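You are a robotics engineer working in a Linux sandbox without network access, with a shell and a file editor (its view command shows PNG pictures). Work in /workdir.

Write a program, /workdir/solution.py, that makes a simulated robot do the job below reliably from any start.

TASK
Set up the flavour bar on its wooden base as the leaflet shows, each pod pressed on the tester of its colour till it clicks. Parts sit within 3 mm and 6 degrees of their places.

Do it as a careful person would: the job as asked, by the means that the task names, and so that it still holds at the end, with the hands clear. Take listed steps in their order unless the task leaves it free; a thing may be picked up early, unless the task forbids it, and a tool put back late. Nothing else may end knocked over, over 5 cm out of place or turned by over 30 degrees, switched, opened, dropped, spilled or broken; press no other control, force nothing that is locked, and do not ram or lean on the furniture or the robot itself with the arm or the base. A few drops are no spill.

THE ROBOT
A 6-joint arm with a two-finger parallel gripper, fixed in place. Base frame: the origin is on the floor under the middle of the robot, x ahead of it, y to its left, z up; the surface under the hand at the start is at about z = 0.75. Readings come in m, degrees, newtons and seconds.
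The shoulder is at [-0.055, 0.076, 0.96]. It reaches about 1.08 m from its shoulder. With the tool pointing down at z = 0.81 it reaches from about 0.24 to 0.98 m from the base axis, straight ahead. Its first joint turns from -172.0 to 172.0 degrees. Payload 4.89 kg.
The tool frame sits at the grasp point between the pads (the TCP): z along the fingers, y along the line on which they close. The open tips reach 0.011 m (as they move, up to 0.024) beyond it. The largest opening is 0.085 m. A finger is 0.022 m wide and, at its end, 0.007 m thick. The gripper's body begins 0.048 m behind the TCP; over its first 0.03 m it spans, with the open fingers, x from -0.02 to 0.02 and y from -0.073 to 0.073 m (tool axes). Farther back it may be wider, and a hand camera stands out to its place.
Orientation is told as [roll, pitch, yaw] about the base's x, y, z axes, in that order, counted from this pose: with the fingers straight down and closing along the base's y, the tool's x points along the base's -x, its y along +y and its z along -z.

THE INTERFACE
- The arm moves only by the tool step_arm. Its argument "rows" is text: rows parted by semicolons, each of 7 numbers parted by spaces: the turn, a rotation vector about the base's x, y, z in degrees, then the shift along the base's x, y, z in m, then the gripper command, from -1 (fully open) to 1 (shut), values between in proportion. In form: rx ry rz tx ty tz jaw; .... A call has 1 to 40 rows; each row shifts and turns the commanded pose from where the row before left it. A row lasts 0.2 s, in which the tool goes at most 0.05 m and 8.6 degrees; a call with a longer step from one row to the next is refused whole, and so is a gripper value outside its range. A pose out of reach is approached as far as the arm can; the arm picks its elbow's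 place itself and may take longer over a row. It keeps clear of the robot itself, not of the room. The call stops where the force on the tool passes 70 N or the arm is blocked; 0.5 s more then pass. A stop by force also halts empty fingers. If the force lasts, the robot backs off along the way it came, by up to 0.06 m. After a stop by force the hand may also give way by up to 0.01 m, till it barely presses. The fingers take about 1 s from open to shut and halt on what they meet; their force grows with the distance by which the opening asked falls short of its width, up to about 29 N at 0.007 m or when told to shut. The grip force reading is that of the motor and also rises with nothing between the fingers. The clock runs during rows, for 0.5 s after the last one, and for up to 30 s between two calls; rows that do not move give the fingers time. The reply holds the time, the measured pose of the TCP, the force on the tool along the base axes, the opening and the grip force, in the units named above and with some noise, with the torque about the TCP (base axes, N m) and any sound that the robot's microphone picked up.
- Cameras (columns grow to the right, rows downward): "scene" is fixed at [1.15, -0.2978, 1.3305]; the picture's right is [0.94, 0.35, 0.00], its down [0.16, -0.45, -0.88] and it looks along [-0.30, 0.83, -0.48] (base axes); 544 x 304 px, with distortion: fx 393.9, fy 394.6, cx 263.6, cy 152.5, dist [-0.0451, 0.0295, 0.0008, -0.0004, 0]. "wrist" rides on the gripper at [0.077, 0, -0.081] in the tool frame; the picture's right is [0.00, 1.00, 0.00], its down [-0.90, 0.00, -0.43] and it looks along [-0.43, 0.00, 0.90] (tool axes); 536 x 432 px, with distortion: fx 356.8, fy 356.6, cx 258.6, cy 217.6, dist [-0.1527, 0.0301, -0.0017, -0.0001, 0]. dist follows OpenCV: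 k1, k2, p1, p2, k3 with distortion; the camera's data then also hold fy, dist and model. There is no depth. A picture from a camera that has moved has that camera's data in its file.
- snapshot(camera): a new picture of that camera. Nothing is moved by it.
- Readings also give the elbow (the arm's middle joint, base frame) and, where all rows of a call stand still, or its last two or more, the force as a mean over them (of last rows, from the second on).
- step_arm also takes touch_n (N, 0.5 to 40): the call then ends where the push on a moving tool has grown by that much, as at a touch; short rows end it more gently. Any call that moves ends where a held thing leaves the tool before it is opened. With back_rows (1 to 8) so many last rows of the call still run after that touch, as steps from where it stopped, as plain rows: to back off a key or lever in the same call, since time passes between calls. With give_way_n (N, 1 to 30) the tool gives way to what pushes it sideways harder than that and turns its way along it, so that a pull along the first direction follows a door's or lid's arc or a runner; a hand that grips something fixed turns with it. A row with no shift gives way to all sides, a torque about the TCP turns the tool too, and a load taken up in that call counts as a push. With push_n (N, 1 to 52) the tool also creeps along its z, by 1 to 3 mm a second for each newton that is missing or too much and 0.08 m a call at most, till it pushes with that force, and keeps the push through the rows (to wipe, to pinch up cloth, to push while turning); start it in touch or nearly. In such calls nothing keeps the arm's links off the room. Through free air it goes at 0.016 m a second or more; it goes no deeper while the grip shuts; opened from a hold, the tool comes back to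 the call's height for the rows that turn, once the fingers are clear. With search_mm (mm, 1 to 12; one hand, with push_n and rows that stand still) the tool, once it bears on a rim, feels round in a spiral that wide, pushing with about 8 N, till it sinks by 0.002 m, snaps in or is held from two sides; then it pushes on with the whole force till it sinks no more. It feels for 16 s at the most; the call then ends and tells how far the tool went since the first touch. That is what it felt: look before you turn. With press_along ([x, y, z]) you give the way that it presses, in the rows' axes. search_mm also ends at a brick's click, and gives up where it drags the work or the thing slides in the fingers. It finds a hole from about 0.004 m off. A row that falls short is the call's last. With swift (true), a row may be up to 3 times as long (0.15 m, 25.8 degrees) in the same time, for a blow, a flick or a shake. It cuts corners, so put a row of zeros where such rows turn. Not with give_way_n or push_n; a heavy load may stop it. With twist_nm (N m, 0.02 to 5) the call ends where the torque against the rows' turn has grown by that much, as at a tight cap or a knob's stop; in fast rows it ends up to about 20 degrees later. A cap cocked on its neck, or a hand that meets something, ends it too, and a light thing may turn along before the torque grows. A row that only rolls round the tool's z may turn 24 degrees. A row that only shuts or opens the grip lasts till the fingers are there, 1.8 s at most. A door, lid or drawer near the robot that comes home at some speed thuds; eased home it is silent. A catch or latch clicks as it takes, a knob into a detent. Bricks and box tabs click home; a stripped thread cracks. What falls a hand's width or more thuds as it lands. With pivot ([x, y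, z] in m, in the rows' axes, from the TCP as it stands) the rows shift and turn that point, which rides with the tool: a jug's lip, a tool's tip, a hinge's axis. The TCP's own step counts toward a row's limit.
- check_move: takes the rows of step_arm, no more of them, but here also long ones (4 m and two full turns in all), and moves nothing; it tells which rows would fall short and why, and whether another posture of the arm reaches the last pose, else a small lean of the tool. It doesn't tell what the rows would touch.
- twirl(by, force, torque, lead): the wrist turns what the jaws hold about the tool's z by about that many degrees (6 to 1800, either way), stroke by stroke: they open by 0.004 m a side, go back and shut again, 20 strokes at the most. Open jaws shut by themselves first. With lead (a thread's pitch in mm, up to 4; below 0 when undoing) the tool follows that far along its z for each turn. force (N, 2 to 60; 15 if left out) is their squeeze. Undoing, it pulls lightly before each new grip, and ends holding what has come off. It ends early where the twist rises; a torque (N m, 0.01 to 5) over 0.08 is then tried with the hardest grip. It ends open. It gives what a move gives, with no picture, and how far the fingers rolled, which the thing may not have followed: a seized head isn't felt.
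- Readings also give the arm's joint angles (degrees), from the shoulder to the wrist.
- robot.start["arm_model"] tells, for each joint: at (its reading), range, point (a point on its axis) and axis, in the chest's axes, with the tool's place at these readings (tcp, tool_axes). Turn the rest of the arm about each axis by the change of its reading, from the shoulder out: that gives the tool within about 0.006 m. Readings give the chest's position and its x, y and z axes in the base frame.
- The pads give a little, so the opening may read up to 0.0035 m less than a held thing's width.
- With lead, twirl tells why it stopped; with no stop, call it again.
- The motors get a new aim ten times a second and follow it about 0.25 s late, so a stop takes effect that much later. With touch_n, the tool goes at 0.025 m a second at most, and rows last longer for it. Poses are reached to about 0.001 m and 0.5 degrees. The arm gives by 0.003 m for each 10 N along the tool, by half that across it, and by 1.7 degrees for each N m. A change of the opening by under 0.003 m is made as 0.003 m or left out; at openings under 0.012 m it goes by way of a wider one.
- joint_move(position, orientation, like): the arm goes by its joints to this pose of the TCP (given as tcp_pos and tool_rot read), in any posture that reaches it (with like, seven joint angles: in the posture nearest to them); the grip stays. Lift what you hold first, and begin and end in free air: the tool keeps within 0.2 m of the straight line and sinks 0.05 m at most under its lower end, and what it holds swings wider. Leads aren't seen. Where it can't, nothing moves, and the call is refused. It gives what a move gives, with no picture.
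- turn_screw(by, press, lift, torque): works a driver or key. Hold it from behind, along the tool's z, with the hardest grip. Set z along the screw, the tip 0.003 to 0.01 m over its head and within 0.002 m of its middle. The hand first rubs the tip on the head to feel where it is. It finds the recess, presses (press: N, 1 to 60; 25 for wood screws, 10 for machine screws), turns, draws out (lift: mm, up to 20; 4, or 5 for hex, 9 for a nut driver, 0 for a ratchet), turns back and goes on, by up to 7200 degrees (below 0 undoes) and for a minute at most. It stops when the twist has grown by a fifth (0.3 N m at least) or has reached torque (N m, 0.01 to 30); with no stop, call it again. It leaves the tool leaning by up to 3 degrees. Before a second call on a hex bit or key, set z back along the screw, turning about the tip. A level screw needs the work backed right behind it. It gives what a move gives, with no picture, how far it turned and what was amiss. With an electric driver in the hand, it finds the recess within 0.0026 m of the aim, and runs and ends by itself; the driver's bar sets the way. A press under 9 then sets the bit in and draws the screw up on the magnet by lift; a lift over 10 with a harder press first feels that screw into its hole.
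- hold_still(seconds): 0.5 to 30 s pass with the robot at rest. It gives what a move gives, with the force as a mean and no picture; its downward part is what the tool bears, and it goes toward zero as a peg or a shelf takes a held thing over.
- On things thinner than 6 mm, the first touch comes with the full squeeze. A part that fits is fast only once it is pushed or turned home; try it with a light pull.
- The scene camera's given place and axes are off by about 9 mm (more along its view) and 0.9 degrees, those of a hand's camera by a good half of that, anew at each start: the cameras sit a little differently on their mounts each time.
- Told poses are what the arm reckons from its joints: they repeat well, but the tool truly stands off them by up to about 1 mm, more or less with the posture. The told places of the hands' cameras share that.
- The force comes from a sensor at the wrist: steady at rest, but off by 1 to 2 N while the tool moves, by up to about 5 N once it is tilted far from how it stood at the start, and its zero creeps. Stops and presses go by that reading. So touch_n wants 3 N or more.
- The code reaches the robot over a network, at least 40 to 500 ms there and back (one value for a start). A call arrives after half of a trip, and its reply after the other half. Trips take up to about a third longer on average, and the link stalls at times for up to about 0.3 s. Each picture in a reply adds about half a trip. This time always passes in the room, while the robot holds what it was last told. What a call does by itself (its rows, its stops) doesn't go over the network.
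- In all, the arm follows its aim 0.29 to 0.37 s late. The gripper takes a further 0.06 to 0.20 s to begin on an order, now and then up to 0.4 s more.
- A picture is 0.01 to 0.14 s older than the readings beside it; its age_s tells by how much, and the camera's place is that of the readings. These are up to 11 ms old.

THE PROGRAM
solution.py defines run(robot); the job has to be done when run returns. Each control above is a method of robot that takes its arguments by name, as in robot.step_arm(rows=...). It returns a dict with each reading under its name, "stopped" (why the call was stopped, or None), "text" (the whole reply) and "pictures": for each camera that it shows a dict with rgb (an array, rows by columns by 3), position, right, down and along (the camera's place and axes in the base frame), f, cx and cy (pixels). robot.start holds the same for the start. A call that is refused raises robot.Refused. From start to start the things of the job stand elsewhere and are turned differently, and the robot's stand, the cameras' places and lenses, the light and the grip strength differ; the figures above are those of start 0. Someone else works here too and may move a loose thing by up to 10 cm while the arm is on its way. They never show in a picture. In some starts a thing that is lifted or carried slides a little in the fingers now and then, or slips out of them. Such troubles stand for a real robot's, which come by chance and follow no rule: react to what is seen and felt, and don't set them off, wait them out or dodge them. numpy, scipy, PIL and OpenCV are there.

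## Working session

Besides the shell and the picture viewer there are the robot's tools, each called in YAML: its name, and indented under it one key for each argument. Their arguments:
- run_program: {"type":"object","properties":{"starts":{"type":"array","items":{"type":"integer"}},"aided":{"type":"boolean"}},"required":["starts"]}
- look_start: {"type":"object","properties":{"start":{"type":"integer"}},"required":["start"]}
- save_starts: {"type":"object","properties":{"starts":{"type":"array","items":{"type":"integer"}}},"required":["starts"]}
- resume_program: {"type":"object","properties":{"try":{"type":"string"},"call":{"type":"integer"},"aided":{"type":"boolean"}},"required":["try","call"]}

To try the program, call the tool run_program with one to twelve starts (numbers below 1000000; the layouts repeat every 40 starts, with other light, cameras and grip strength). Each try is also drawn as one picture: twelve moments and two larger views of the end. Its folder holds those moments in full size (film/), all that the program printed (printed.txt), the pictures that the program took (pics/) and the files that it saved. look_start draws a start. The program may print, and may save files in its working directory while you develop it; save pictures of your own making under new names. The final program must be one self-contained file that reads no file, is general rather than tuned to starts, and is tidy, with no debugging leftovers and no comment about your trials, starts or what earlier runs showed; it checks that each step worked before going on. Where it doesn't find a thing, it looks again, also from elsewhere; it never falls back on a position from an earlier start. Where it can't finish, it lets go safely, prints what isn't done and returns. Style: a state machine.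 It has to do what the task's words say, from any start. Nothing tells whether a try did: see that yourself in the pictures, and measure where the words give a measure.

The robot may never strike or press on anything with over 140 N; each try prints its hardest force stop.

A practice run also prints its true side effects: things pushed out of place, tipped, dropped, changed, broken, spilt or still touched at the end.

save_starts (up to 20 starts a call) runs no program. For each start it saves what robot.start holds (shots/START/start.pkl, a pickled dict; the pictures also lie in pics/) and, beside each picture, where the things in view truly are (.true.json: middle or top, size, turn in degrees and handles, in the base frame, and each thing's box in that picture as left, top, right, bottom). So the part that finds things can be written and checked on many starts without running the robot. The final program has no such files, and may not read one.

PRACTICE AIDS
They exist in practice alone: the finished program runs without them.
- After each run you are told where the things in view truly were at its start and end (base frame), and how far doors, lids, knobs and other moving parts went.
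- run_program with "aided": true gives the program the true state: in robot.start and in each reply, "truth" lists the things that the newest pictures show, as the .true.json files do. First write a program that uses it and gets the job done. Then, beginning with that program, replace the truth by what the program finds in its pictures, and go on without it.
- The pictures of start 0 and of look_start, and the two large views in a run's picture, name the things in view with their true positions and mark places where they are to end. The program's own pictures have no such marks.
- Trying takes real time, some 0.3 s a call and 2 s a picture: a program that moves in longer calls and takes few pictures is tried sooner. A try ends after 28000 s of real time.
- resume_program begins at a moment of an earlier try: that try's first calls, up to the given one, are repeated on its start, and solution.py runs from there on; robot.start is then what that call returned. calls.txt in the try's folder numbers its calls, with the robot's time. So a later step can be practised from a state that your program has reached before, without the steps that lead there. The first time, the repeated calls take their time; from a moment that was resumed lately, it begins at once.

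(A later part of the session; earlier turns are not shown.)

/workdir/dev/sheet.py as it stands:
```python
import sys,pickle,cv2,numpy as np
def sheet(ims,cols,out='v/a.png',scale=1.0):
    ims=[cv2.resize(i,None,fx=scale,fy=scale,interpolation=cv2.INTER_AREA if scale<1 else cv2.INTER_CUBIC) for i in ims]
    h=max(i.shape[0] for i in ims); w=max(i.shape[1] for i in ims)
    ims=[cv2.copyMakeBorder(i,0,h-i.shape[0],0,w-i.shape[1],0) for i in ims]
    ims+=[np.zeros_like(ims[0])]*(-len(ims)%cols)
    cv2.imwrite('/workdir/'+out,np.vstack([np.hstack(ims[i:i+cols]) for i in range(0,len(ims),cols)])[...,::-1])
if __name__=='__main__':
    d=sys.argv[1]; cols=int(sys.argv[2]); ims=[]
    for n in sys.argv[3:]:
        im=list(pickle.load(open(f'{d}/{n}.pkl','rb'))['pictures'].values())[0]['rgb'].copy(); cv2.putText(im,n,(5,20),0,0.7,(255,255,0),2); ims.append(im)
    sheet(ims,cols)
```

```bash
cd /workdir && cat src/p3x_finder.py; cat dev/state.py dev/t.sh dev/pics.py dev/fz.py dev/inject.py dev/tail.py
```

```text
# ------------------------------------------------------------------ finding a loose part

CORNERS = np.array(list(itertools.product((-1, 1), repeat=3)))
BOX_EDGES = np.array([(i, j) for i, j in itertools.combinations(range(8), 2) if (CORNERS[i] != CORNERS[j]).sum() == 1])
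NEUTRAL = 0.3  # the worth of a spot that is hidden, or that shows a known thing


class Clues:
    """A picture without its distortion, as maps of what speaks for a missing part."""

    TURNS = 16

    def __init__(self, view, part, things):
        self.view, self.eye, self.look = view, view.pose[:3, 3], part.boxes[0].look
        self.centres = np.array([b.centre - part.boxes[0].centre for b in part.boxes])
        self.halves = np.array([b.size / 2 - 0.2 * b.radius for b in part.boxes])
        K = np.eye(3)
        K[[0, 1], [0, 1]], K[:2, 2] = view.focal, view.centre
        self.matrix = K @ view.pose[:3, :3].T
        self.rgb = np.maximum(cv2.undistort(view.rgb, K, view.distortion), 0)
        self.depth, alike, explained = self.render(things)
        self.colour = likeness(self.rgb, self.look).astype(np.float32)
        self.fillings = np.array([likeness(self.rgb, b.look) for b in part.boxes])
        grain, smooth = (cv2.undistort(image, K, view.distortion) for image in (view.grain, view.smooth))
        if self.look == "metal":
            self.fillings *= ramp(cv2.erode(grain, np.ones((3, 3))), 0.07, 0.025)
        else:
            self.fillings[0][alike] *= NEUTRAL
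        if part.flavour:
            smooth = 1.0
        ys, xs = np.mgrid[-6:7, -6:7]
        sides = []
        for angle in np.arange(self.TURNS) * 2 * np.pi / self.TURNS:
            c, s = np.cos(angle), np.sin(angle)
            kernel = np.exp(-0.5 * ((xs * c + ys * s - 1.8) / 0.6) ** 2 - 0.5 * ((ys * c - xs * s) / 2.5) ** 2)
            side = cv2.filter2D(self.rgb, -1, (kernel / kernel.sum()).astype(np.float32))
            sides.append((side, likeness(side, self.look)))
        edges, faint = [], 0.1 if self.look == "metal" else 0.18
        for (outer, beyond), (inner, within) in zip(sides, sides[self.TURNS // 2:] + sides):
            strength = contrast(inner, outer)[0]
            strength = np.maximum(1.3 * strength - cv2.GaussianBlur(strength, (0, 0), 4), 0)  # not shade or weave
            worth = (0.08 + 0.92 * within) * (1 - faint * beyond) * strength ** 2 / (strength ** 2 + faint ** 2)
            worth = np.minimum(worth * (0.15 + 0.85 * smooth), np.where(explained, NEUTRAL, 1)).astype(np.float32)
            edges.append(cv2.GaussianBlur(cv2.dilate(worth, np.ones((2, 2))) / 2 + worth / 2, (0, 0), 0.8))
        self.edges = np.array(edges)

    def project(self, points):
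        """Pixels and depths."""
        q = (points - self.eye) @ self.matrix.T
        return q[..., :2] / np.maximum(q[..., 2:], 1e-3), q[..., 2]

    def rays(self, pixels):
        return np.concatenate([pixels, np.ones_like(pixels[..., :1])], -1) @ np.linalg.inv(self.matrix).T

    def render(self, things):
        """For each pixel: the depth of the known thing there, if it looks like the part, if it has an edge."""
        known = [t for t in things if t.known]
        solids = [(T, half, b.look) for t in known for (T, half), b in zip(t.solids(), t.boxes)]
        solids += [(t.pose @ shift(s.x, s.y, s.z), np.r_[s.mouth, 0.001] / 2, "hole")
                   for t in known for s in t.sockets if s.z < 0.1]
        solids += [(T, half, "hole") for T, half in self.view.hand(0.002)]
        depth, faces = np.full(self.rgb.shape[:2], 9.0), np.zeros(self.rgb.shape[:2], np.uint16)
        for n, (T, half, _) in enumerate(solids):
            corners, distances = self.project(apply(T, CORNERS * half))
            if distances.min() < 0.01:
                continue
            hull = cv2.convexHull(np.rint(corners).astype(np.int32))
            ys, xs = np.nonzero(cv2.fillConvexPoly(np.zeros(faces.shape, np.uint8), hull, 1))
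            start, ray = apply(inv(T), self.eye), self.rays(np.c_[xs, ys]) @ T[:3, :3] + 1e-12
            enter = np.minimum((-half - start) / ray, (half - start) / ray)
            front = enter.max(1) < depth[ys, xs]
            depth[ys[front], xs[front]] = enter.max(1)[front]
            faces[ys[front], xs[front]] = 3 * (n + 1) + enter.argmax(1)[front]
        looks = np.array([""] + [look.replace("wood", "tobacco") for _, _, look in solids])
        alike, holes = ((looks == look).astype(np.uint8)[faces // 3] for look in (self.look, "hole"))
        near = np.ones((3, 3))
        edges = holes + (cv2.morphologyEx(faces, cv2.MORPH_GRADIENT, near) > 0)
        return depth, cv2.dilate(alike, near) > 0, cv2.dilate(edges, near) > 0

    def read(self, maps, layers, pixels, depths):
        x, y = (np.clip(np.rint(pixels[..., k]), 0, self.view.shape[k] - 1).astype(int) for k in (0, 1))
        return np.where(self.view.within(pixels) & (depths < self.depth[y, x] + 0.006), maps[layers, y, x], NEUTRAL)

    def along(self, ends, depths, inside):
        """The mean worth of stretches of outline, given a pixel on the inner side of each."""
        way = ends[..., 1, :] - ends[..., 0, :]
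        normals = way[..., ::-1] * (1, -1)
        normals *= np.sign(((ends[..., 0, :] - inside) * normals).sum(-1, keepdims=True))
        turns = np.rint(np.arctan2(normals[..., 1:], normals[..., :1]) * self.TURNS / (2 * np.pi)).astype(int)
        t = np.linspace(0.1, 0.9, 6)
        return self.read(self.edges, turns % self.TURNS, ends[..., :1, :] + t[:, None] * way[..., None, :],
                         depths[..., :1] + t * np.diff(depths)).mean(-1)

    def either_side(self, ends, depths):
        across = (ends[..., 1, :] - ends[..., 0, :])[..., ::-1] * (1, -1)
        return np.maximum(*(self.along(ends, depths, ends[..., 0, :] + k * across) for k in (1, -1)))

    def lines(self):
        """The straight edges that may belong to the part, by their two ends."""
        detector = cv2.createLineSegmentDetector(cv2.LSD_REFINE_STD)
        found = [detector.detect(np.clip(image, 0, 255).astype(np.uint8))[0]
                 for image in (230 + 110 * np.log(self.rgb.mean(-1) + 0.08), 100 * self.colour)]
        ends = np.concatenate([f.reshape(-1, 2, 2) for f in found if f is not None] + [np.zeros((0, 2, 2))])
        length = np.linalg.norm(ends[:, 1] - ends[:, 0], axis=1)
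        merit = (self.either_side(ends, np.zeros((len(ends), 2))) - NEUTRAL) * np.sqrt(length) * (length > 7)
        return ends[np.argsort(-merit)[:min(150, (merit > 0).sum())]]

    def merit(self, poses):
        """How well the part would suit the picture with its main box at each of the poses."""
        R, middle, half = poses[:, :3, :3], poses[:, :3, 3], self.halves[0]
        corners, depths = self.project(middle[:, None] + (CORNERS * half) @ R.transpose(0, 2, 1))
        eye = np.einsum("ni,nij->nj", self.eye - middle, R)
        borders = (CORNERS[BOX_EDGES].sum(1) / 2 * eye[:, None] > half).sum(-1) == 1
        chosen = np.argsort(~borders, axis=1)[:, :6]
        rows = np.arange(len(poses))[:, None]
        ends, end_depths = (a[rows[..., None], BOX_EDGES[chosen]] for a in (corners, depths))
        weights = borders[rows, chosen] * np.sqrt(np.linalg.norm(ends[:, :, 1] - ends[:, :, 0], axis=-1)) + 1e-6
        rim = (self.along(ends, end_depths, corners.mean(1, keepdims=True)) * weights).sum(1) / weights.sum(1)
        spots = np.concatenate([CORNERS * half * 0.3] + [c + CORNERS * h * 0.7 for c, h in zip(self.centres, self.halves)])
        pixels, depths = self.project(middle[:, None] + spots @ R.transpose(0, 2, 1))
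        rays, fronts = (spots - eye[:, None]).transpose(2, 0, 1) + 1e-12, []
        for centre, size in zip(self.centres, self.halves):
            a, b = ((centre + k * size - eye).T[..., None] / rays for k in (-1, 1))
            enter = np.minimum(a, b).max(0)
            fronts.append(np.where(enter < np.maximum(a, b).min(0), enter, 9.0))
        filled = self.read(self.fillings, np.argmin(fronts, 0), pixels, depths * np.min(fronts, 0)).mean(1)
        share = 0.3 if len(fronts) == 1 else 0.55
        return (1 - share) * rim + share * filled


def space_lines(clues, longest):
    """Edges that the pictures agree on, by their two ends in space."""
    lines = [c.lines() for c in clues]
    found = []
    for (a, seen_a), (b, seen_b) in itertools.permutations(zip(clues, lines), 2):
        rays, sight = a.rays(seen_a), b.rays(seen_b)
        planes = np.cross(sight[:, 0], sight[:, 1])
        reach = (planes @ (b.eye - a.eye))[None, :, None] / (np.einsum("aek,bk->abe", rays, planes) + 1e-12)
        ends = a.eye + reach[..., None] * rays[:, None]
        way = seen_b[:, 1] - seen_b[:, 0]
        share = ((b.project(ends)[0] - seen_b[:, :1]) * way[:, None]).sum(-1) / (way ** 2).sum(-1)[:, None]
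        overlap = np.minimum(share.max(-1), 1) - np.maximum(share.min(-1), 0)
        length = np.linalg.norm(ends[:, :, 1] - ends[:, :, 0], axis=-1)
        found.append(ends[(overlap > 0.5 * np.maximum(np.ptp(share, axis=-1), 0.6)) & (length < 1.1 * longest)
                          & (abs(ends[..., 2] - TABLE_Z - 0.1) < 0.106).all(-1)])
    ends = np.concatenate(found)
    length = np.linalg.norm(ends[:, 1] - ends[:, 0], axis=1)
    merit = (np.mean([c.either_side(*c.project(ends)) for c in clues], 0) - NEUTRAL) * np.sqrt(length)
    return ends[np.argsort(-merit)[:120]]


def boxes_along(ends, half):
    """The poses in which a box has one of its edges on a line."""
    poses = []
    length, middle = np.linalg.norm(ends[1] - ends[0]), ends.mean(0)
    rolls = np.radians(np.arange(0, 360, 10))[:, None]
    for k, sign in itertools.product(np.nonzero(2 * half > max(0.85 * length, 0.008))[0], (1, -1)):
        way = sign * unit(ends[1] - ends[0])
        level = unit(np.cross(way, UP + 1e-6))
        first = level * np.cos(rolls) + np.cross(way, level) * np.sin(rolls)
        R = np.roll(np.stack([way + 0 * first, first, np.cross(way, first)], -1), k, -1)
        spare = half[k] - length / 2
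        for slide in (0, spare, -spare) if spare > 0.002 else (0,):
            T = np.tile(np.eye(4), (len(R), 1, 1))
            T[:, :3, :3], T[:, :3, 3] = R, middle + slide * way - R @ (half * (np.arange(3) != k))
            poses.append(T)
    return poses


def sightings(views, part, things, count=8):
    """The likeliest poses of a loose part, however it stands, lies or leans."""
    clues = [Clues(view, part, things) for view in views]
    half = clues[0].halves[0]
    holders = [t.solids()[0] for t in things if t.kind in HOLDERS and t.known]
    random = np.random.default_rng(0)

    def merit(poses):
        corners = poses[:, None, :3, 3] + np.r_[CORNERS * half, [(0, 0, 0)]] @ poses[:, :3, :3].transpose(0, 2, 1)
        gap = corners[..., 2].min(1) - TABLE_Z - MAT / 2
        for T, size in holders:
            local = apply(inv(T), corners)
            local[..., :2] = abs(local[..., :2])
            gap = np.minimum(gap, (local - size).max(-1).min(-1))
        return np.mean([c.merit(poses) for c in clues], 0) - 0.15 * ramp(abs(gap), 0.003, 0.014)

    def distinct(poses, merits, most):
        kept, outlines = [], []
        for k in np.argsort(-merits)[:3000]:
            corners = apply(poses[k], CORNERS * half)
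            if not kept or np.linalg.norm(np.array(outlines)[:, :, None] - corners, axis=-1).min(1).max(1).min() > 0.005:
                kept.append(k)
                outlines.append(corners)
            if len(kept) == most:
                break
        return poses[kept], merits[kept]

    seeds = [T for ends in space_lines(clues, 2 * half.max()) for T in boxes_along(ends, half)]
    if not seeds:
        return []
    poses = np.concatenate(seeds)
    poses = poses[poses[:, 2, 3] - abs(poses[:, 2, :3]) @ half > TABLE_Z - 0.008]
    poses, _ = distinct(poses, merit(poses), 60)
    arms = np.hypot(np.roll(half, 1), np.roll(half, 2))
    for size in (0.003, 0.002, 0.0015, 0.001, 0.001, 0.0007, 0.0005):
        steps = random.normal(size=(60, 6)) * size * (random.random((60, 6)) < 0.5) * np.r_[1, 1, 1, np.degrees(1 / arms)]
        trials = poses[:, None] @ np.array([np.eye(4)] + [twist(s) for s in steps])
        merits = merit(trials.reshape(-1, 4, 4)).reshape(len(poses), -1)
        poses, merits = trials[np.arange(len(poses)), merits.argmax(1)], merits.max(1)
    return [(m, T @ shift(-part.boxes[0].centre)) for T, m in zip(*distinct(poses, merits, count))]


def right_way_up(view, part, things):
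    """Above zero if the part's print or groove shows where it should, below if at the other end."""
    if part.kind not in MARKS:
        return 0.0
    face, height = MARKS[part.kind]
    eye = apply(inv(part.pose), view.pose[:3, 3])
    points = np.zeros((2, 31, 3))
    points[..., face] = np.sign(eye[face]) * part.size[face] / 2
    points[..., 1 - face] = np.linspace(-0.33, 0.33, 31) * part.size[1 - face]
    points[..., 2] = [[height], [-height]]
    world = apply(part.pose, points)
    pixels = view.project(world)
    others = [s for t in things if t.known and t is not part for s in t.solids()]
    seen = view.within(pixels).all(0) & ~view.hidden(world.reshape(-1, 3), others + view.hand()).reshape(2, -1).any(0)
    if seen.mean() < 0.6:
        return 0.0
    marked, plain = np.log(np.maximum(view.sample(pixels)[:, seen], 0) + 0.1).std(1).mean(-1)
    return float((marked - plain) * ramp(abs(unit(eye)[face]), 0.2, 0.5))


"""state(run,call): a Job of the present sol.py with the world as that run's own program knew it just before that call"""
from replay import *
import importlib.util,io,contextlib,os,numpy as np
def dump(d):
    f=d+'/states.pkl'
    if os.path.exists(f): return pickle.load(open(f,'rb'))
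    src=open(d+'/solution.py').read(); inj='practice only: let go' in src
    S=type(sys)('own'); exec(src,S.__dict__); S._REPLAY[0]=True; R=Replay(d); out=[]
    if inj:
        import re
        drops=[(int(m[1])) for m in re.finditer(r'\[(\d+)\] CARRY [a-z ]+\n\s+## INJECTED',open(d+'/trace.txt').read())]
        def tr(s,legs):
            if R.i+1 in drops and sys._getframe(2).f_code.co_name=='carry':
                i=R.i+1
                while not (R.log[i][2].get('gripper_width',1)<0.001 and R.log[i][1]['rows'].count(';')==0): i+=1
                R.i=i+1; S._R[0].log+=R.log[len(S._R[0].log):i+2]; s.reply=R.log[i+1][2]; s.aim=s.pose; s.jaw=1
            else: S._travel(s,legs)
        S.Arm.travel=tr
    def snap(j,name):
        T=j.scene.things
        out.append(dict(call=R.i+1,state=name,part=T.index(j.part) if j.part else None,aim=j.arm.aim.copy(),reply=j.arm.reply if R.i else None,mount=j.scene.lens.mount.copy(),white=j.scene.lens.white,
            things=[(t.kind,t.flavour,t.local,None if t.holder is None else T.index(t.holder),None if t.socket is None else t.holder.sockets.index(t.socket)) for t in T]))
    for n in S._STATES:
        if hasattr(S.Job,n): S._wrap(S.Job,n,lambda j,n=n:snap(j,n))
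    with contextlib.redirect_stdout(io.StringIO()) as o:
        try: S.run(R)
        except Stop: pass
    if 'DIVERGED' in o.getvalue(): print(d,o.getvalue()[-200:])
    pickle.dump(out,open(f,'wb')); return out
_logs={}
def logof(d):
    if d not in _logs: _logs.clear(); _logs[d]=pickle.load(open(d+'/rec.pkl','rb'))
    return _logs[d]
def job(d,c):
    import sol as S
    class R: start=logof(d)[0][2]
    j=S.Job(R); T=j.scene.things; del T[19:]
    for t,(k,f,local,h,sk) in zip(T,c['things']): t.put(local,None if h is None else T[h],None if sk is None else T[h].sockets[sk])
    j.scene.lens.mount,j.scene.lens.white=c['mount'],c['white']; j.arm.aim=c['aim']; j.arm.reply=c['reply']; j.part=None if c['part'] is None else T[c['part']]
    return j
def state(d,call,name=None): return job(d,next(c for c in dump(d) if c['call']>=call and name in(None,c['state'])))
def views(j,d,call,n):
    import sol as S
    from scipy.spatial.transform import Rotation as Rot
    log=logof(d); out=[]
    for i in [i for i in range(call,len(log)) if log[i][0]=='snapshot'][:n]:
        r=next(log[k][2] for k in range(i,0,-1) if log[k][0]!='snapshot'); T=S.shift(np.array(r['tcp_pos'])); T[:3,:3]=Rot.from_euler('xyz',r['tool_rot'],degrees=True).as_matrix()
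        p=log[i][2]['pictures']['wrist']; v=S.View(p,j.scene.lens,T@S.DOWN_TOOL,max(0,r['gripper_width'])); v.raw=p['rgb']; v.call=i; t=log[i][2].get('truth'); v.truth=t['things'] if isinstance(t,dict) else t; out.append(v)
    return out
if __name__=='__main__':
    for d in sys.argv[1:]: print(d,len(dump(d)),dump(d)[-1]['call'])
t () 
{ 
    awk -v a=$2 -v b=$3 '{if(match($0,/^  \[[0-9]+\]/)){c=substr($0,4,RLENGTH-4)+0} if(c>=a&&c<=b)print}' runs/$1/trace.txt | grep -v "fit base\|rack  " | cut -c1-${4:-150}
}
"""pics.py RUNDIR cols scale call.. : the snapshots at or after these calls"""
import sys,pickle,cv2,numpy as np
sys.path.insert(0,'/workdir/dev')
from sheet import sheet
log=pickle.load(open(sys.argv[1]+'/rec.pkl','rb')); ims=[]; z=float(sys.argv[3])
for c in map(int,sys.argv[4:]):
    i=next(i for i in range(c,len(log)) if log[i][0]=='snapshot'); im=cv2.resize(log[i][2]['pictures']['wrist']['rgb'],None,fx=z,fy=z,interpolation=cv2.INTER_AREA); im=(255*(im/255.)**0.75).astype(np.uint8)
    cv2.putText(im,str(i),(3,16),0,0.55,(255,0,0),2); ims.append(im)
sheet(ims,int(sys.argv[2]))
"""fz.py RUNDIR a b: readings of the calls a..b"""
import sys,pickle
log=pickle.load(open(sys.argv[1]+'/rec.pkl','rb'))
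for i in range(int(sys.argv[2]),int(sys.argv[3])+1):
    n,kw,r=log[i]
    if n=='snapshot': print(i,'snap'); continue
    print(i,kw.get('rows','').count(';')+1,{k:v for k,v in kw.items() if k!='rows'} or '',r.get('tcp_pos'),r.get('tool_rot'),r.get('contact_force'),r.get('ft_torque'),r.get('gripper_width'),(r.get('stopped') or '')[:40])


# ---- practice only: let go of some parts on the way, to try the recovery
_rng=np.random.default_rng(); _TODROP=[None]
_travel=Arm.travel
def _dropping(s,legs):
    j=_J[0]; fr=_sys._getframe(2).f_code.co_name
    if _TODROP[0] is None:
        P=j.scene.parts; _TODROP[0]={P[k]:'carry' if _rng.random()<0.75 else 'aim' for k in _PICK(_rng)}
    if _REPLAY[0] or _TODROP[0].get(j.held)!=fr: return _travel(s,legs)
    del _TODROP[0][j.held]; poses=[T for leg in legs for T in leg[1:]]; k=int(_rng.integers(0,len(poses)))
    print('     ## INJECTED DROP',j.held.name,k,len(poses))
    if k: s.follow(poses[:k])
    a=_rng.uniform(0,360); T=shift(poses[k][:3,3]+UP*0.01)@twist(np.r_[0,0,0,9*np.cos(a),9*np.sin(a),0])@shift(-poses[k][:3,3])@poses[k]
    s.follow(line(s.aim,T if j.planner.kin.spare([T])>0.002 else poses[k],0.04)[1:])
    s.jaw=1-2*(j.plan.opening)/MAX_OPENING; s.follow([s.aim]*2); s.follow(line(s.aim,shift(-0.012,-0.008,0.035)@s.aim)[1:]); s.set_opening(0.0)
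    raise Trouble('the held thing left the tool')
Arm.travel=_dropping
def _PICK(r): return [r.integers(4),4+r.integers(4),8+r.integers(4),12+r.integers(2),14]


# ---- development wrapper
import pickle as _pickle, traceback as _tb, sys as _sys, time as _time
np.set_printoptions(suppress=True,precision=1,linewidth=200)
_K=np.array([1e3,1e3,1e3,1,1,1])
import builtins as _b
_LOG=[None]; _REPLAY=[False]
def print(*a,file=None):
    t=' '.join(map(str,a))
    if isinstance(_sys.exc_info()[1],ValueError): t+=_tb.format_exc()[-900:]
    if _LOG[0]: _LOG[0].write(t+'\n'); _LOG[0].flush()
    if not _LOG[0] or not t.startswith('  '): _b.print(t)
class _Rec:
    def __init__(s,r): s.r=r; s.start=r.start; s.Refused=r.Refused; s.log=[('start',{},r.start)]
    def __getattr__(s,n):
        def f(**kw):
            try: out=getattr(s.r,n)(**kw)
            except s.Refused as e: s.log.append((n,kw,{'refused':str(e)})); raise
            s.log.append((n,kw,out))
            if out.get('heard') or (out.get('stopped') and 'as much as' not in out['stopped']): print('     !![%d] heard=%s stopped=%s'%(len(s.log)-1,out.get('heard'),out.get('stopped')))
            for k in out:
                if k.startswith('out of reach'): print('     !![%d] %s %s'%(len(s.log)-1,k,out[k]))
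            return out
        return f
_R=[None]; _QUIET=[0]
_fit=fit
def fit(views,thing,things,spread,frame=None):
    r=_fit(views,thing,things,spread,frame); F=thing.pose if frame is None else frame
    if not _QUIET[0]: print('       fit %-14s %.2f n%d'%(thing.name,r.score,r.count),untwist(inv(F)@r.pose@inv(thing.pose)@F)*_K)
    return r
def _wrap(cls,name,before=None,after=None):
    f=getattr(cls,name)
    def g(s,*a,**k):
        if before: before(s,*a)
        out=f(s,*a,**k)
        if after: after(s,out,*a)
        return out
    g.__name__=name; setattr(cls,name,g)
_STATES='survey calibrate take_stock locate search inspect choose_grasp choose_stop nudge approach grasp lift carry aim square_up lay insert release check judge press recover set_down review retire'.split()
for _n in _STATES:
    if hasattr(Job,_n): _wrap(Job,_n,lambda s,n=_n:print('  [%d] %s %s'%(len(_R[0].log),n.upper(),s.part.name if s.part else '')))
_ST=[]
def _snap(j,name):
    T=j.scene.things
    _ST.append(dict(call=len(_R[0].log),state=name,part=T.index(j.part) if j.part else None,aim=j.arm.aim.copy(),reply={k:v for k,v in j.arm.reply.items() if k not in('truth','pictures')},mount=j.scene.lens.mount.copy(),white=j.scene.lens.white,
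        things=[(t.kind,t.flavour,t.local,None if t.holder is None else T.index(t.holder),None if t.socket is None else t.holder.sockets.index(t.socket)) for t in T]))
for _n in _STATES: _wrap(Job,_n,lambda s,n=_n:_snap(s,n))
def _ms(s,o,v,p,*a):
    _q(-1)
    if not _QUIET[0]: print('       measure %s %d views %.2f/%.2f'%(p.name,len(v),o[0].score,o[1]),p.pose[:3,3]*1e3,'up',p.pose[2,:3]*10)
_wrap(Scene,'measure',lambda s,*a:_q(1),_ms)
def _q(d): _QUIET[0]+=d
_wrap(Scene,'discover',lambda s,*a:_q(1),lambda s,o,v,t,*a:(_q(-1),print('       discover',t.name,o,t.pose[:3,3]*1e3 if o else '')))
_wrap(Scene,'seek',lambda s,*a:_q(1),lambda s,o,v,t,*a:(_q(-1),print('       seek',t.name,o,*((t.pose[:3,3]*1e3,'up',t.pose[2,:3]*10,t.holder and t.holder.name) if o else ()))))
_wrap(Scene,'take_stock',None,lambda s,o,v,r:print('       stock',[(t.name,round(t.socket.x*1e3)) for t in s.riders(r)]))
_wrap(Job,'calibrate',None,lambda s,o:print('       mount',s.scene.lens.mount*_K,'base',s.scene.base.pose[:3,3]*1e3))
def _plan(s,o):
    p=s.plan
    if p: print('       plan cost %.1f w%.0f open%.0f tilt %.0f/%.0f lean %s at'%(p.cost,p.grasp.width*1e3,p.opening*1e3,tilt_of(-(s.part.pose@p.grasp.local)[:3,2]),tilt_of(-(p.goal.pose@p.grasp.local)[:3,2]),max(p.grasp.lean,key=abs)),p.grasp.local[:3,3]*1e3,'goal',p.goal.holder and p.goal.holder.name,'flip' if p.goal.socket and p.goal.local[0,0]<0 else '')
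_wrap(Job,'approach',lambda s:_plan(s,0))
_J=[None]
def _feel(s,o,goal,force,*a):
    j=_J[0]; x=''
    if j.held and j.goal is not None:
        home,axis=j.way_in(); x='short %.1f of %.1f'%(1e3*axis@(s.pose[:3,3]-home[:3,3]),j.goal.depth*1e3)
    print('       feel',force,o,'left %.1f'%(1e3*apart(s.pose,goal)[0]),x,'F',s.reply['contact_force'])
_wrap(Arm,'feel',None,_feel)
_wrap(Arm,'push',None,lambda s,o,p,f,d:print('       push',f,'moved',(s.pose[:3,3]-p[0][:3,3])*1e3,'F',s.reply['contact_force']))
_wrap(Arm,'set_opening',None,lambda s,o,w:print('       grip %.1f'%(s.opening*1e3)) if w==0 else None)
def run(robot):
    if not _REPLAY[0]: _LOG[0]=open('trace.txt','w')
    r=_R[0]=_Rec(robot); t0=_time.process_time()
    try: _J[0]=Job(r); _J[0].run()
    except Exception: print(_tb.format_exc()); print('CRASH')
    finally:
        print('calls',len(r.log),'pics',sum(n=='snapshot' for n,_,_ in r.log),'cpu %.0f'%(_time.process_time()-t0),'clock',_J[0].arm.reply['clock'])
        if not _REPLAY[0]: _pickle.dump(r.log,open('rec.pkl','wb')); _pickle.dump(_ST,open('states.pkl','wb'))
```

```bash
cd /workdir && export OMP_NUM_THREADS=1 && . dev/t.sh; t 026_start12 14 62; python3 dev/fz.py runs/026_start12 28 44 | cut -c1-230; grep -n "tobacco plate" runs/026_start12/trace.txt | tail -12 | cut -c1-150
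```

```text
  [17] LOCATE tobacco plate
       fit tobacco plate  0.91 n40 [ 0.1 -0.1  0.   0.1  0.2  0.4]
  [19] CHOOSE_GRASP tobacco plate
       plan cost 0.5 w4 open16 tilt 10/9 lean 0.0 at [-8.4  0.  26.2] goal base 
  [19] APPROACH tobacco plate
       fit tobacco plate  0.84 n41 [ 0.1  0.1 -0.1 -0.5 -0.1 -0.5]
  [22] GRASP tobacco plate
       feel 5.0 False left 1.0  F [0.3, -0.5, 0.4]
       grip 4.0
  [25] LIFT tobacco plate
  [27] CARRY tobacco plate
       fit tobacco plate  0.54 n33 [ 0.4  0.1  0.1 -0.  -0.   0. ]
       fit tobacco plate  0.57 n33 [ 0.2  0.1  0.4 -0.   0.4  0. ]
       fit tobacco plate  0.58 n33 [-1.   0.3 -2.2 -0.   1.5  0. ]
       fit tobacco plate  0.29 n33 [ 0.   0.1 -0.  -0.   0.1  0. ]
       fit tobacco plate  0.26 n34 [-0.1  0.1 -0.2 -0.   0.1  0. ]
       fit tobacco plate  0.23 n42 [ 8.2  0.2 -0.6 -0.   8.   0. ]
  [29] AIM tobacco plate
       feel 4.0 False left 0.9 short 23.2 of 12.0 F [0.2, 0.7, 0.1]
       fit tobacco plate  0.71 n32 [-0.3  0.1 -0.  -0.  -0.   0. ]
       fit tobacco plate  0.71 n32 [-0.7  0.2 -1.3 -0.   0.5  0. ]
       fit tobacco plate  0.57 n33 [-0.3  0.2 -0.6 -0.  -2.5  0. ]
       fit tobacco plate  0.33 n23 [-0.1 -0.  -0.1  0.  -0.2 -0. ]
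       fit tobacco plate  0.25 n20 [-0.  -0.   0.   0.  -0.2 -0. ]
       fit tobacco plate  0.71 n32 [-0.4  0.1 -0.5 -0.   0.4  0. ]
  [32] INSERT tobacco plate
       feel 4.0 True left 10.0 short 4.0 of 12.0 F [1.4, 0.2, -0.3]
       feel 8.0 False left 3.5 short -2.6 of 12.0 F [4.1, 1.3, 4.8]
tobacco plate: it sticks on the way in
  [36] RECOVER tobacco plate
  [37] CARRY tobacco plate
       fit tobacco plate  0.61 n32 [-0.  0. -0. -0.  0. -0.]
       fit tobacco plate  0.72 n33 [-0.3  0.  -0.5 -0.   0.8 -0. ]
       fit tobacco plate  0.61 n33 [-0.2  0.1 -0.3 -0.  -1.6  0. ]
       fit tobacco plate  0.39 n33 [-0.  -0.   0.  -0.  -0.3 -0. ]
       fit tobacco plate  0.60 n33 [-0.3  0.3 -0.6 -0.1 -4.1  0. ]
       fit tobacco plate  0.79 n34 [ 1.3  0.2 -2.4 -0.   0.3  0. ]
  [39] AIM tobacco plate
  [39] SQUARE_UP tobacco plate
     !![40] heard=None stopped=stopped in row 5: the held thing left the tool; the commanded pose is now the measured one
       feel 8.0 True left 59.0 short 57.0 of 12.0 F [0.3, 0.2, 0.1]
tobacco plate: it has slipped out of the fingers
  [41] RECOVER tobacco plate
  [42] SEARCH tobacco plate
       discover tester rack False 
       seek tobacco plate False
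       seek tobacco plate True [647.5 494.5 786.4] up [-0.6 -0.4 10. ] base
  [54] LOCATE tobacco plate
       fit tobacco plate  0.00 n1 [ 0. -0.  0. -0.  0. -0.]
       fit tobacco plate  0.00 n0 [ 0. -0.  0. -0.  0. -0.]
       fit tobacco plate  0.00 n3 [-0.  0.  0.  0.  0.  0.]
       fit tobacco plate  0.69 n40 [-1.1  0.1  0.4 -0.1 -0.2  0.6]
       fit tobacco plate  0.66 n40 [-0.9  0.1  0.   0.2 -0.6  0.7]
  [58] JUDGE tobacco plate
  [58] LOCATE menthol plate
       fit menthol plate  0.81 n41 [ 0.2 -0.  -0.  -0.3  0.1 -0. ]
  [60] CHOOSE_GRASP menthol plate
       plan cost 0.6 w4 open16 tilt 10/9 lean 0.0 at [-5.5  0.  26.2] goal base 
  [60] APPROACH menthol plate
       fit menthol plate  0.80 n40 [ 0.3 -0.1 -0.1 -0.5  0.3  0.1]
28 snap
29 3  [0.6562, 0.497, 0.8547] [0.1, 9.2, 27.3] [0.2, 0.0, 0.3] [0.0, 0.04, 0.03] 0.004 
30 6 {'touch_n': 4.0} [0.6554, 0.4982, 0.8384] [0.1, 9.2, 27.3] [0.2, 0.7, 0.1] [-0.08, 0.06, 0.06] 0.004 
31 snap
32 2  [0.656, 0.4979, 0.8355] [0.1, 9.2, 27.3] [-0.1, 0.0, 0.1] [0.02, 0.01, 0.03] 0.004 
33 9 {'touch_n': 4.0} [0.6567, 0.4978, 0.8193] [0.1, 9.1, 26.8] [1.4, 0.2, -0.3] [0.07, 0.06, 0.01] 0.004 stopped in row 8: the force on the tool 
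34 4 {'touch_n': 8.0} [0.6567, 0.4981, 0.8127] [0.0, 9.0, 26.8] [4.1, 1.3, 4.8] [-0.01, 0.04, 0.04] 0.004 
35 6  [0.6558, 0.498, 0.8348] [0.1, 9.2, 26.8] [0.1, 0.5, -0.3] [-0.09, 0.05, 0.04] 0.004 
36 5  [0.656, 0.498, 0.8852] [0.1, 9.2, 26.8] [0.2, 0.2, -0.1] [0.0, 0.05, 0.03] 0.004 
37 2  [0.6556, 0.4971, 0.908] [0.1, 9.0, 26.8] [0.3, 0.4, -0.8] [-0.05, 0.09, 0.02] 0.004 
38 snap
39 2  [0.659, 0.4907, 0.885] [0.1, 9.1, 27.2] [-0.1, -0.1, 0.3] [0.03, 0.01, 0.03] 0.004 
40 24 {'touch_n': 8.0} [0.6592, 0.4912, 0.8736] [0.1, 9.2, 27.2] [0.3, 0.2, 0.1] [-0.01, 0.07, 0.04] 0.0 stopped in row 5: the held thing left th
41 5  [0.6588, 0.4907, 0.924] [0.1, 9.1, 27.2] [0.2, 0.0, -0.5] [0.01, 0.08, 0.02] 0.0 
42 5  [0.6511, 0.4863, 1.0774] [-0.1, 9.9, 36.8] [0.6, -0.2, -0.3] [0.03, 0.14, -0.01] 0.0 
43 snap
44 11  [0.6648, 0.3814, 1.0584] [0.1, -9.9, 96.9] [-0.1, 0.1, 0.4] [-0.02, 0.02, 0.0] 0.0 
80:       fit tobacco plate  0.69 n40 [-1.1  0.1  0.4 -0.1 -0.2  0.6]
81:       fit tobacco plate  0.66 n40 [-0.9  0.1  0.   0.2 -0.6  0.7]
82:  [58] JUDGE tobacco plate
946:       fit tobacco plate  0.00 n0 [ 0. -0. -0. -0.  0.  0.]
947:       fit tobacco plate  0.00 n0 [ 0. -0. -0. -0.  0.  0.]
948:       fit tobacco plate  0.43 n38 [-0.1  0.4  3.  -0.6 -0.2  0.2]
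949:       fit tobacco plate  0.06 n34 [ 0.1 -0.  -0.  -0.   1.4 -0. ]
970:  [602] LOCATE tobacco plate
972:       fit tobacco plate  0.15 n45 [-0.2 -0.1  1.9  0.  -0.4  0. ]
973:       fit tobacco plate  0.44 n41 [-0.4 -0.9  0.2  8.4 -1.9  0.1]
974:       fit tobacco plate  0.81 n28 [-1.   0.1 -0.4 -0.1 -0.2  0.5]
975:  [606] JUDGE tobacco plate
```

```bash
cd /workdir && export OMP_NUM_THREADS=1 && . dev/t.sh; t 026_start12 590 620; python3 dev/pics.py runs/026_start12 3 0.9 31 38 43 47 55 57; ls runs/026_start12 | head -20
```

```text
  [591] INSERT header
       feel 4.0 True left 6.5 short 0.4 of 40.0 F [-2.8, 1.0, 1.6]
  [593] RELEASE header
  [595] CHECK header
       fit header         0.84 n58 [ 0.  -0.3  0.   0.2  0.1 -0.3]
  [596] JUDGE header
  [596] REVIEW 
       fit menthol pod    0.00 n0 [-0.  0. -0.  0.  0. -0.]
       fit menthol pod    0.00 n0 [-0.  0. -0.  0.  0. -0.]
       fit menthol pod    0.69 n36 [ 0.1  0.2  0.6 -0.1  0.   0.2]
       fit menthol pod    0.72 n36 [0.3 0.  0.1 0.4 0.9 0.2]
       fit header         0.93 n50 [ 0.1 -0.4 -1.3 -2.7  0.1 -0.1]
       fit tobacco tester 0.60 n16 [-0.1  0.1 -0.  -0.2 -0.1 -0. ]
       fit tobacco tester 0.62 n15 [ 0.  -0.   0.  -0.7 -0.5 -0. ]
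       fit menthol tester 0.54 n17 [ 0.3 -0.3 -0.   0.2  0.2 -0. ]
       fit menthol tester 0.54 n17 [ 0.2 -0.2 -0.   0.4  0.5 -0. ]
       fit menthol tester 0.84 n76 [-0.   0.   0.1  0.  -0.1  0.3]
       fit cherry plate   1.00 n14 [ 0.4  0.  -0.5 -0.   0.2  0. ]
       fit post           0.79 n57 [ 0.3 -0.1 -0.3 -0.1 -0.1 -0.4]
       fit post           0.59 n41 [-0.2  0.1 -3.9  0.6 -0.7  0.1]
       fit post           0.53 n43 [-0.1  0.1 -0.1  1.6 -2.8  0.1]
       fit post           0.68 n45 [ 0.   0.3 -3.6 -0.5 -0.5  0. ]
       fit post           0.70 n47 [ 0.1  0.3 -0.1 -1.7 -2.5 -0.1]
       fit tobacco plate  0.00 n0 [ 0. -0. -0. -0.  0.  0.]
       fit tobacco plate  0.00 n0 [ 0. -0. -0. -0.  0.  0.]
       fit tobacco plate  0.43 n38 [-0.1  0.4  3.  -0.6 -0.2  0.2]
       fit tobacco plate  0.06 n34 [ 0.1 -0.  -0.  -0.   1.4 -0. ]
       fit tobacco pod    0.00 n0 [ 0. -0.  0.  0.  0. -0.]
       fit tobacco pod    0.00 n0 [ 0. -0.  0.  0.  0. -0.]
       fit tobacco pod    0.67 n36 [-0.  -0.1  0.1 -0.1 -0.1  0.5]
       fit tobacco pod    0.67 n36 [ 0.  -0.1 -0.  -0.3 -0.6  0.4]
       fit vanilla plate  0.00 n0 [-0. -0.  0. -0.  0.  0.]
       fit vanilla plate  0.00 n0 [-0. -0.  0. -0.  0.  0.]
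       fit vanilla plate  0.99 n41 [-0.1 -0.2  0.1  0.2  0.1  0. ]
       fit cherry tester  0.58 n14 [ 0.2 -0.  -0.1  0.1  0.3 -0. ]
       fit cherry tester  0.56 n15 [ 0.1 -0.  -0.   0.   1.1 -0. ]
       fit cherry tester  0.89 n76 [-0.2  0.2  1.1 -0.4 -0.3 -0.2]
       fit menthol plate  0.00 n0 [ 0.  0.  0. -0.  0.  0.]
       fit menthol plate  0.00 n0 [ 0.  0.  0. -0.  0.  0.]
       fit menthol plate  0.85 n41 [ 0.  -0.  -0.2  0.1  0.2 -0.1]
       fit vanilla tester 0.72 n16 [-0.4  0.2 -0.  -0.2 -0.4  0. ]
       fit cherry pod     0.00 n3 [ 0.  0. -0.  0. -0.  0.]
       fit cherry pod     0.00 n3 [ 0.  0. -0.  0. -0.  0.]
       fit cherry pod     0.83 n35 [ 0.   0.2 -1.1 -0.2 -0.1 -0.2]
       fit vanilla pod    0.00 n0 [ 0. -0.  0. -0.  0. -0.]
       fit vanilla pod    0.00 n0 [ 0. -0.  0. -0.  0. -0.]
       fit vanilla pod    0.77 n36 [-0.2  0.  -0.1  0.1 -0.3 -0.2]
  [602] LOCATE tobacco plate
       fit tobacco plate  0.15 n45 [-0.2 -0.1  1.9  0.  -0.4  0. ]
       fit tobacco plate  0.44 n41 [-0.4 -0.9  0.2  8.4 -1.9  0.1]
       fit tobacco plate  0.81 n28 [-1.   0.1 -0.4 -0.1 -0.2  0.5]
  [606] JUDGE tobacco plate
  [606] REVIEW 
  [606] RETIRE 
The flavour bar is set up.
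calls 608 pics 162 cpu 317 clock 1341.3
calls.txt
film
film.png
pics
printed.txt
rec.pkl
solution.py
states.pkl
trace.txt
```

View /workdir/v/a.png

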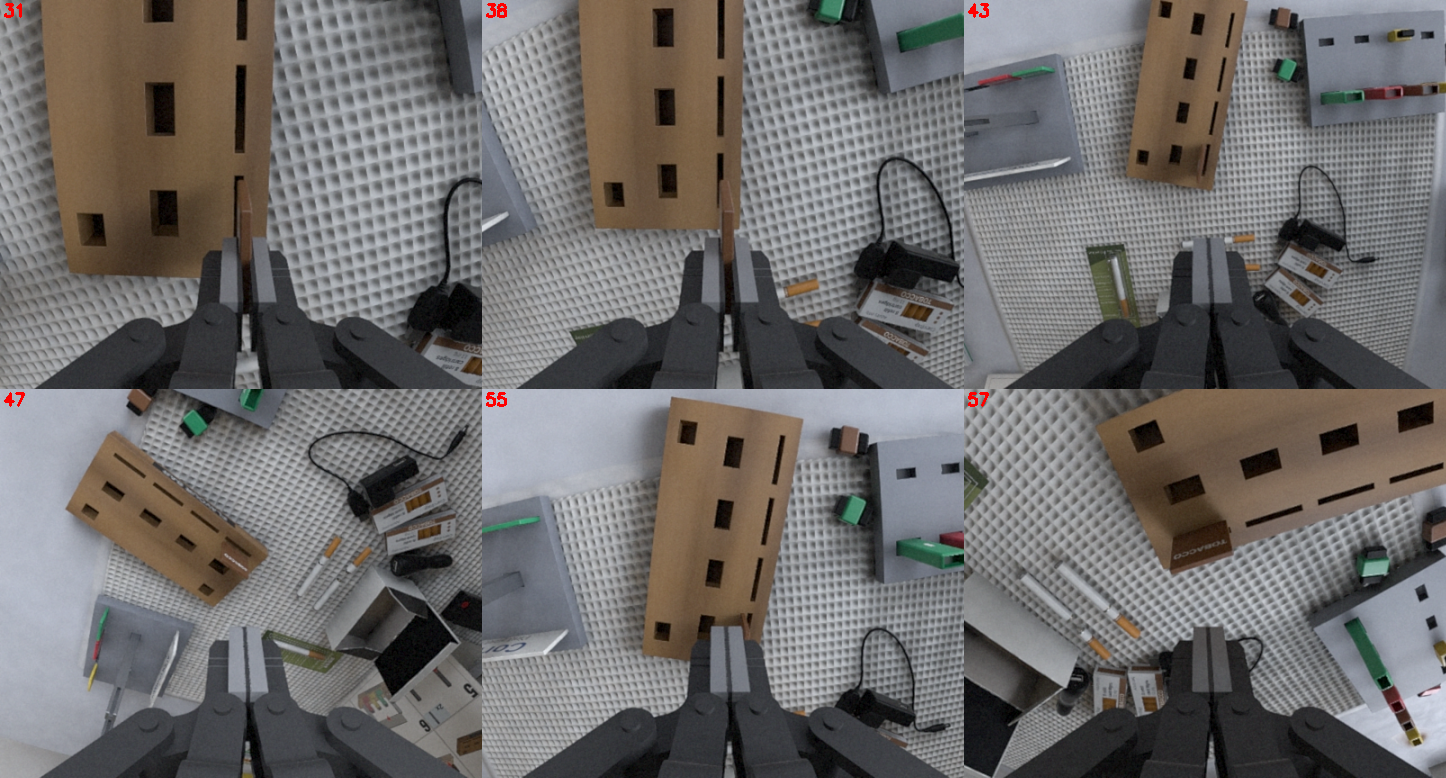

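```bash
cd /workdir && export OMP_NUM_THREADS=1 && . dev/t.sh; t 026_start10 567 700 | grep -v "fit [a-z]* \(pod\|plate\|tester\)" | head -120; python3 dev/pics.py runs/026_start10 3 0.9 575 586 592 600 606 612
```

```text
  [567] SEARCH header
       seek header True [747.9 373.4 863.7] up [ 8.4 -0.5  5.5] None
  [573] INSPECT header
       measure header 2 views 0.83/1.14 [748.5 373.6 862.7] up [ 8.3 -0.4  5.5]
       measure header 3 views 0.82/1.12 [748.6 373.5 862.5] up [ 8.3 -0.4  5.5]
  [579] CHOOSE_GRASP header
       plan cost 2.7 w4 open16 tilt 42/16 lean 0.0 at [82.   0.  41.1] goal base 
  [579] APPROACH header
       fit header         0.79 n45 [ 0.1  0.4  0.4 -0.1 -0.6 -1. ]
       fit header         0.83 n282 [-0.1 -0.   0.2  0.  -0.1 -0.1]
  [582] GRASP header
       feel 5.0 False left 0.9  F [-0.5, 2.1, -0.7]
       grip 4.0
  [585] LIFT header
  [587] CARRY header
       fit header         0.63 n30 [-0.   0.2  0.   0.  -0.   0. ]
       fit header         0.61 n31 [-0.   0.1  0.   0.  -0.2  0.1]
       fit header         1.00 n31 [ 0.2  0.   0.8  0.1 -0.4 -0. ]
       fit header         1.00 n32 [ 0.5 -0.1  3.2  0.1 -5.4 -0. ]
  [589] AIM header
  [589] SQUARE_UP header
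       feel 8.0 True left 10.5 short -105.2 of 40.0 F [-0.6, 1.1, -0.5]
       feel 4.0 False left 0.6 short -106.1 of 40.0 F [-0.6, 1.2, -0.3]
       grip 4.0
       fit header         0.69 n30 [-0.   0.3 -0.  -0.   0.  -0. ]
       fit header         0.69 n31 [-0.1  0.3 -0.  -0.   0.  -0. ]
       fit header         0.93 n31 [ 0.9  0.3  0.  -0.  -0.  -0. ]
       fit header         0.69 n30 [-0.   0.3 -0.  -0.   0.  -0. ]
       fit header         0.69 n31 [-0.1  0.3 -0.  -0.   0.  -0. ]
  [596] AIM header
       fit post           0.23 n44 [ 0.  -0.  -0.   0.3  0.  -0.1]
       fit post           0.32 n48 [ 0.  -0.1 -0.   2.3  0.1  0. ]
       fit post           0.64 n98 [-0.  -0.1  0.  -0.4  0.  -0.2]
       fit post           0.63 n95 [-0.  -0.4  0.  -0.5 -0.2 -0.4]
  [598] INSERT header
       feel 4.0 True left 1.3 short -5.4 of 40.0 F [-0.4, 0.9, 0.9]
  [600] RELEASE header
  [602] CHECK header
       fit header         0.54 n35 [-0.   0.1 -0.6 -0.1 -0.   0.9]
       fit header         0.54 n35 [-0.1  0.  -0.  -0.2 -0.5  0.9]
  [603] LOCATE header
       fit header         0.14 n22 [-0.  -0.  -0.5  0.   0.2 -0.2]
       fit header         0.13 n24 [-0.1 -0.1 -0.1 -0.3 -0.4  0.1]
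       fit header         0.39 n76 [-0.1 -2.2 -4.6  3.   1.2 -5.3]
       fit header         0.74 n73 [ 0.3 -1.5 -0.1 10.3  2.3 -3.8]
  [607] JUDGE header
  [607] REVIEW 
       fit header         0.26 n45 [ 0.  -0.6 -7.1  0.5 -0.2  0.1]
       fit header         0.41 n51 [-0.2 -0.3 -0.1  0.7 -4.9  0.1]
       fit header         0.27 n62 [-0.3 -0.1 -0.   0.4 -0.3 -0.9]
       fit header         0.25 n37 [-0.1 -0.2 -2.2 -0.1 -0.6  0.5]
       fit header         0.23 n36 [ 0.  -0.3 -0.1 -0.7 -3.5  0.5]
       fit post           0.75 n59 [-0.1 -0.  -0.1  0.2 -0.9  0. ]
       fit post           0.70 n20 [-0.2 -0.4 -0.1  0.7 -0.3  0.1]
       fit post           0.72 n21 [-0.  -0.1 -0.   1.2 -0.4  0.1]
  [613] LOCATE header
       fit header         0.12 n25 [ 0.  -0.  -0.1 -0.  -0.   0. ]
       fit header         0.11 n25 [-0.  -0.1 -0.  -0.3 -0.  -0. ]
       fit header         0.34 n74 [-0.3 -2.1 -3.6  3.   0.3 -5.1]
       fit header         0.70 n74 [ 0.1 -1.5 -0.1 10.4  1.4 -3.7]
  [617] JUDGE header
  [617] REVIEW 
  [617] RETIRE 
The flavour bar is set up.
calls 619 pics 179 cpu 402 clock 1455.0
```

```bash
cd /workdir && export OMP_NUM_THREADS=1 && python3 dev/pics.py runs/026_start10 3 0.9 588 595 597 602 606 612; python3 dev/fz.py runs/026_start10 596 601 | cut -c1-200
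```

```text
596 12  [0.7741, 0.2745, 0.9936] [0.8, 15.9, -75.7] [-1.0, 1.0, -0.5] [-0.19, -0.17, -0.03] 0.004 
597 snap
598 2  [0.7727, 0.2753, 0.9912] [0.8, 15.8, -76.2] [-0.2, 1.0, -0.1] [-0.19, -0.07, 0.01] 0.004 
599 37 {'touch_n': 4.0} [0.7728, 0.2752, 0.9375] [0.9, 16.0, -76.2] [-0.4, 0.9, 0.9] [0.06, -0.06, -0.01] 0.004 stopped in row 37: the force on the tool
600 1  [0.7728, 0.2751, 0.9374] [1.0, 15.5, -76.2] [-0.4, 1.2, -0.4] [-0.18, -0.07, -0.01] 0.016 
601 6  [0.7727, 0.2751, 0.9768] [1.0, 15.5, -76.2] [-0.3, 1.0, -0.3] [-0.14, -0.08, 0.0] 0.016 
```

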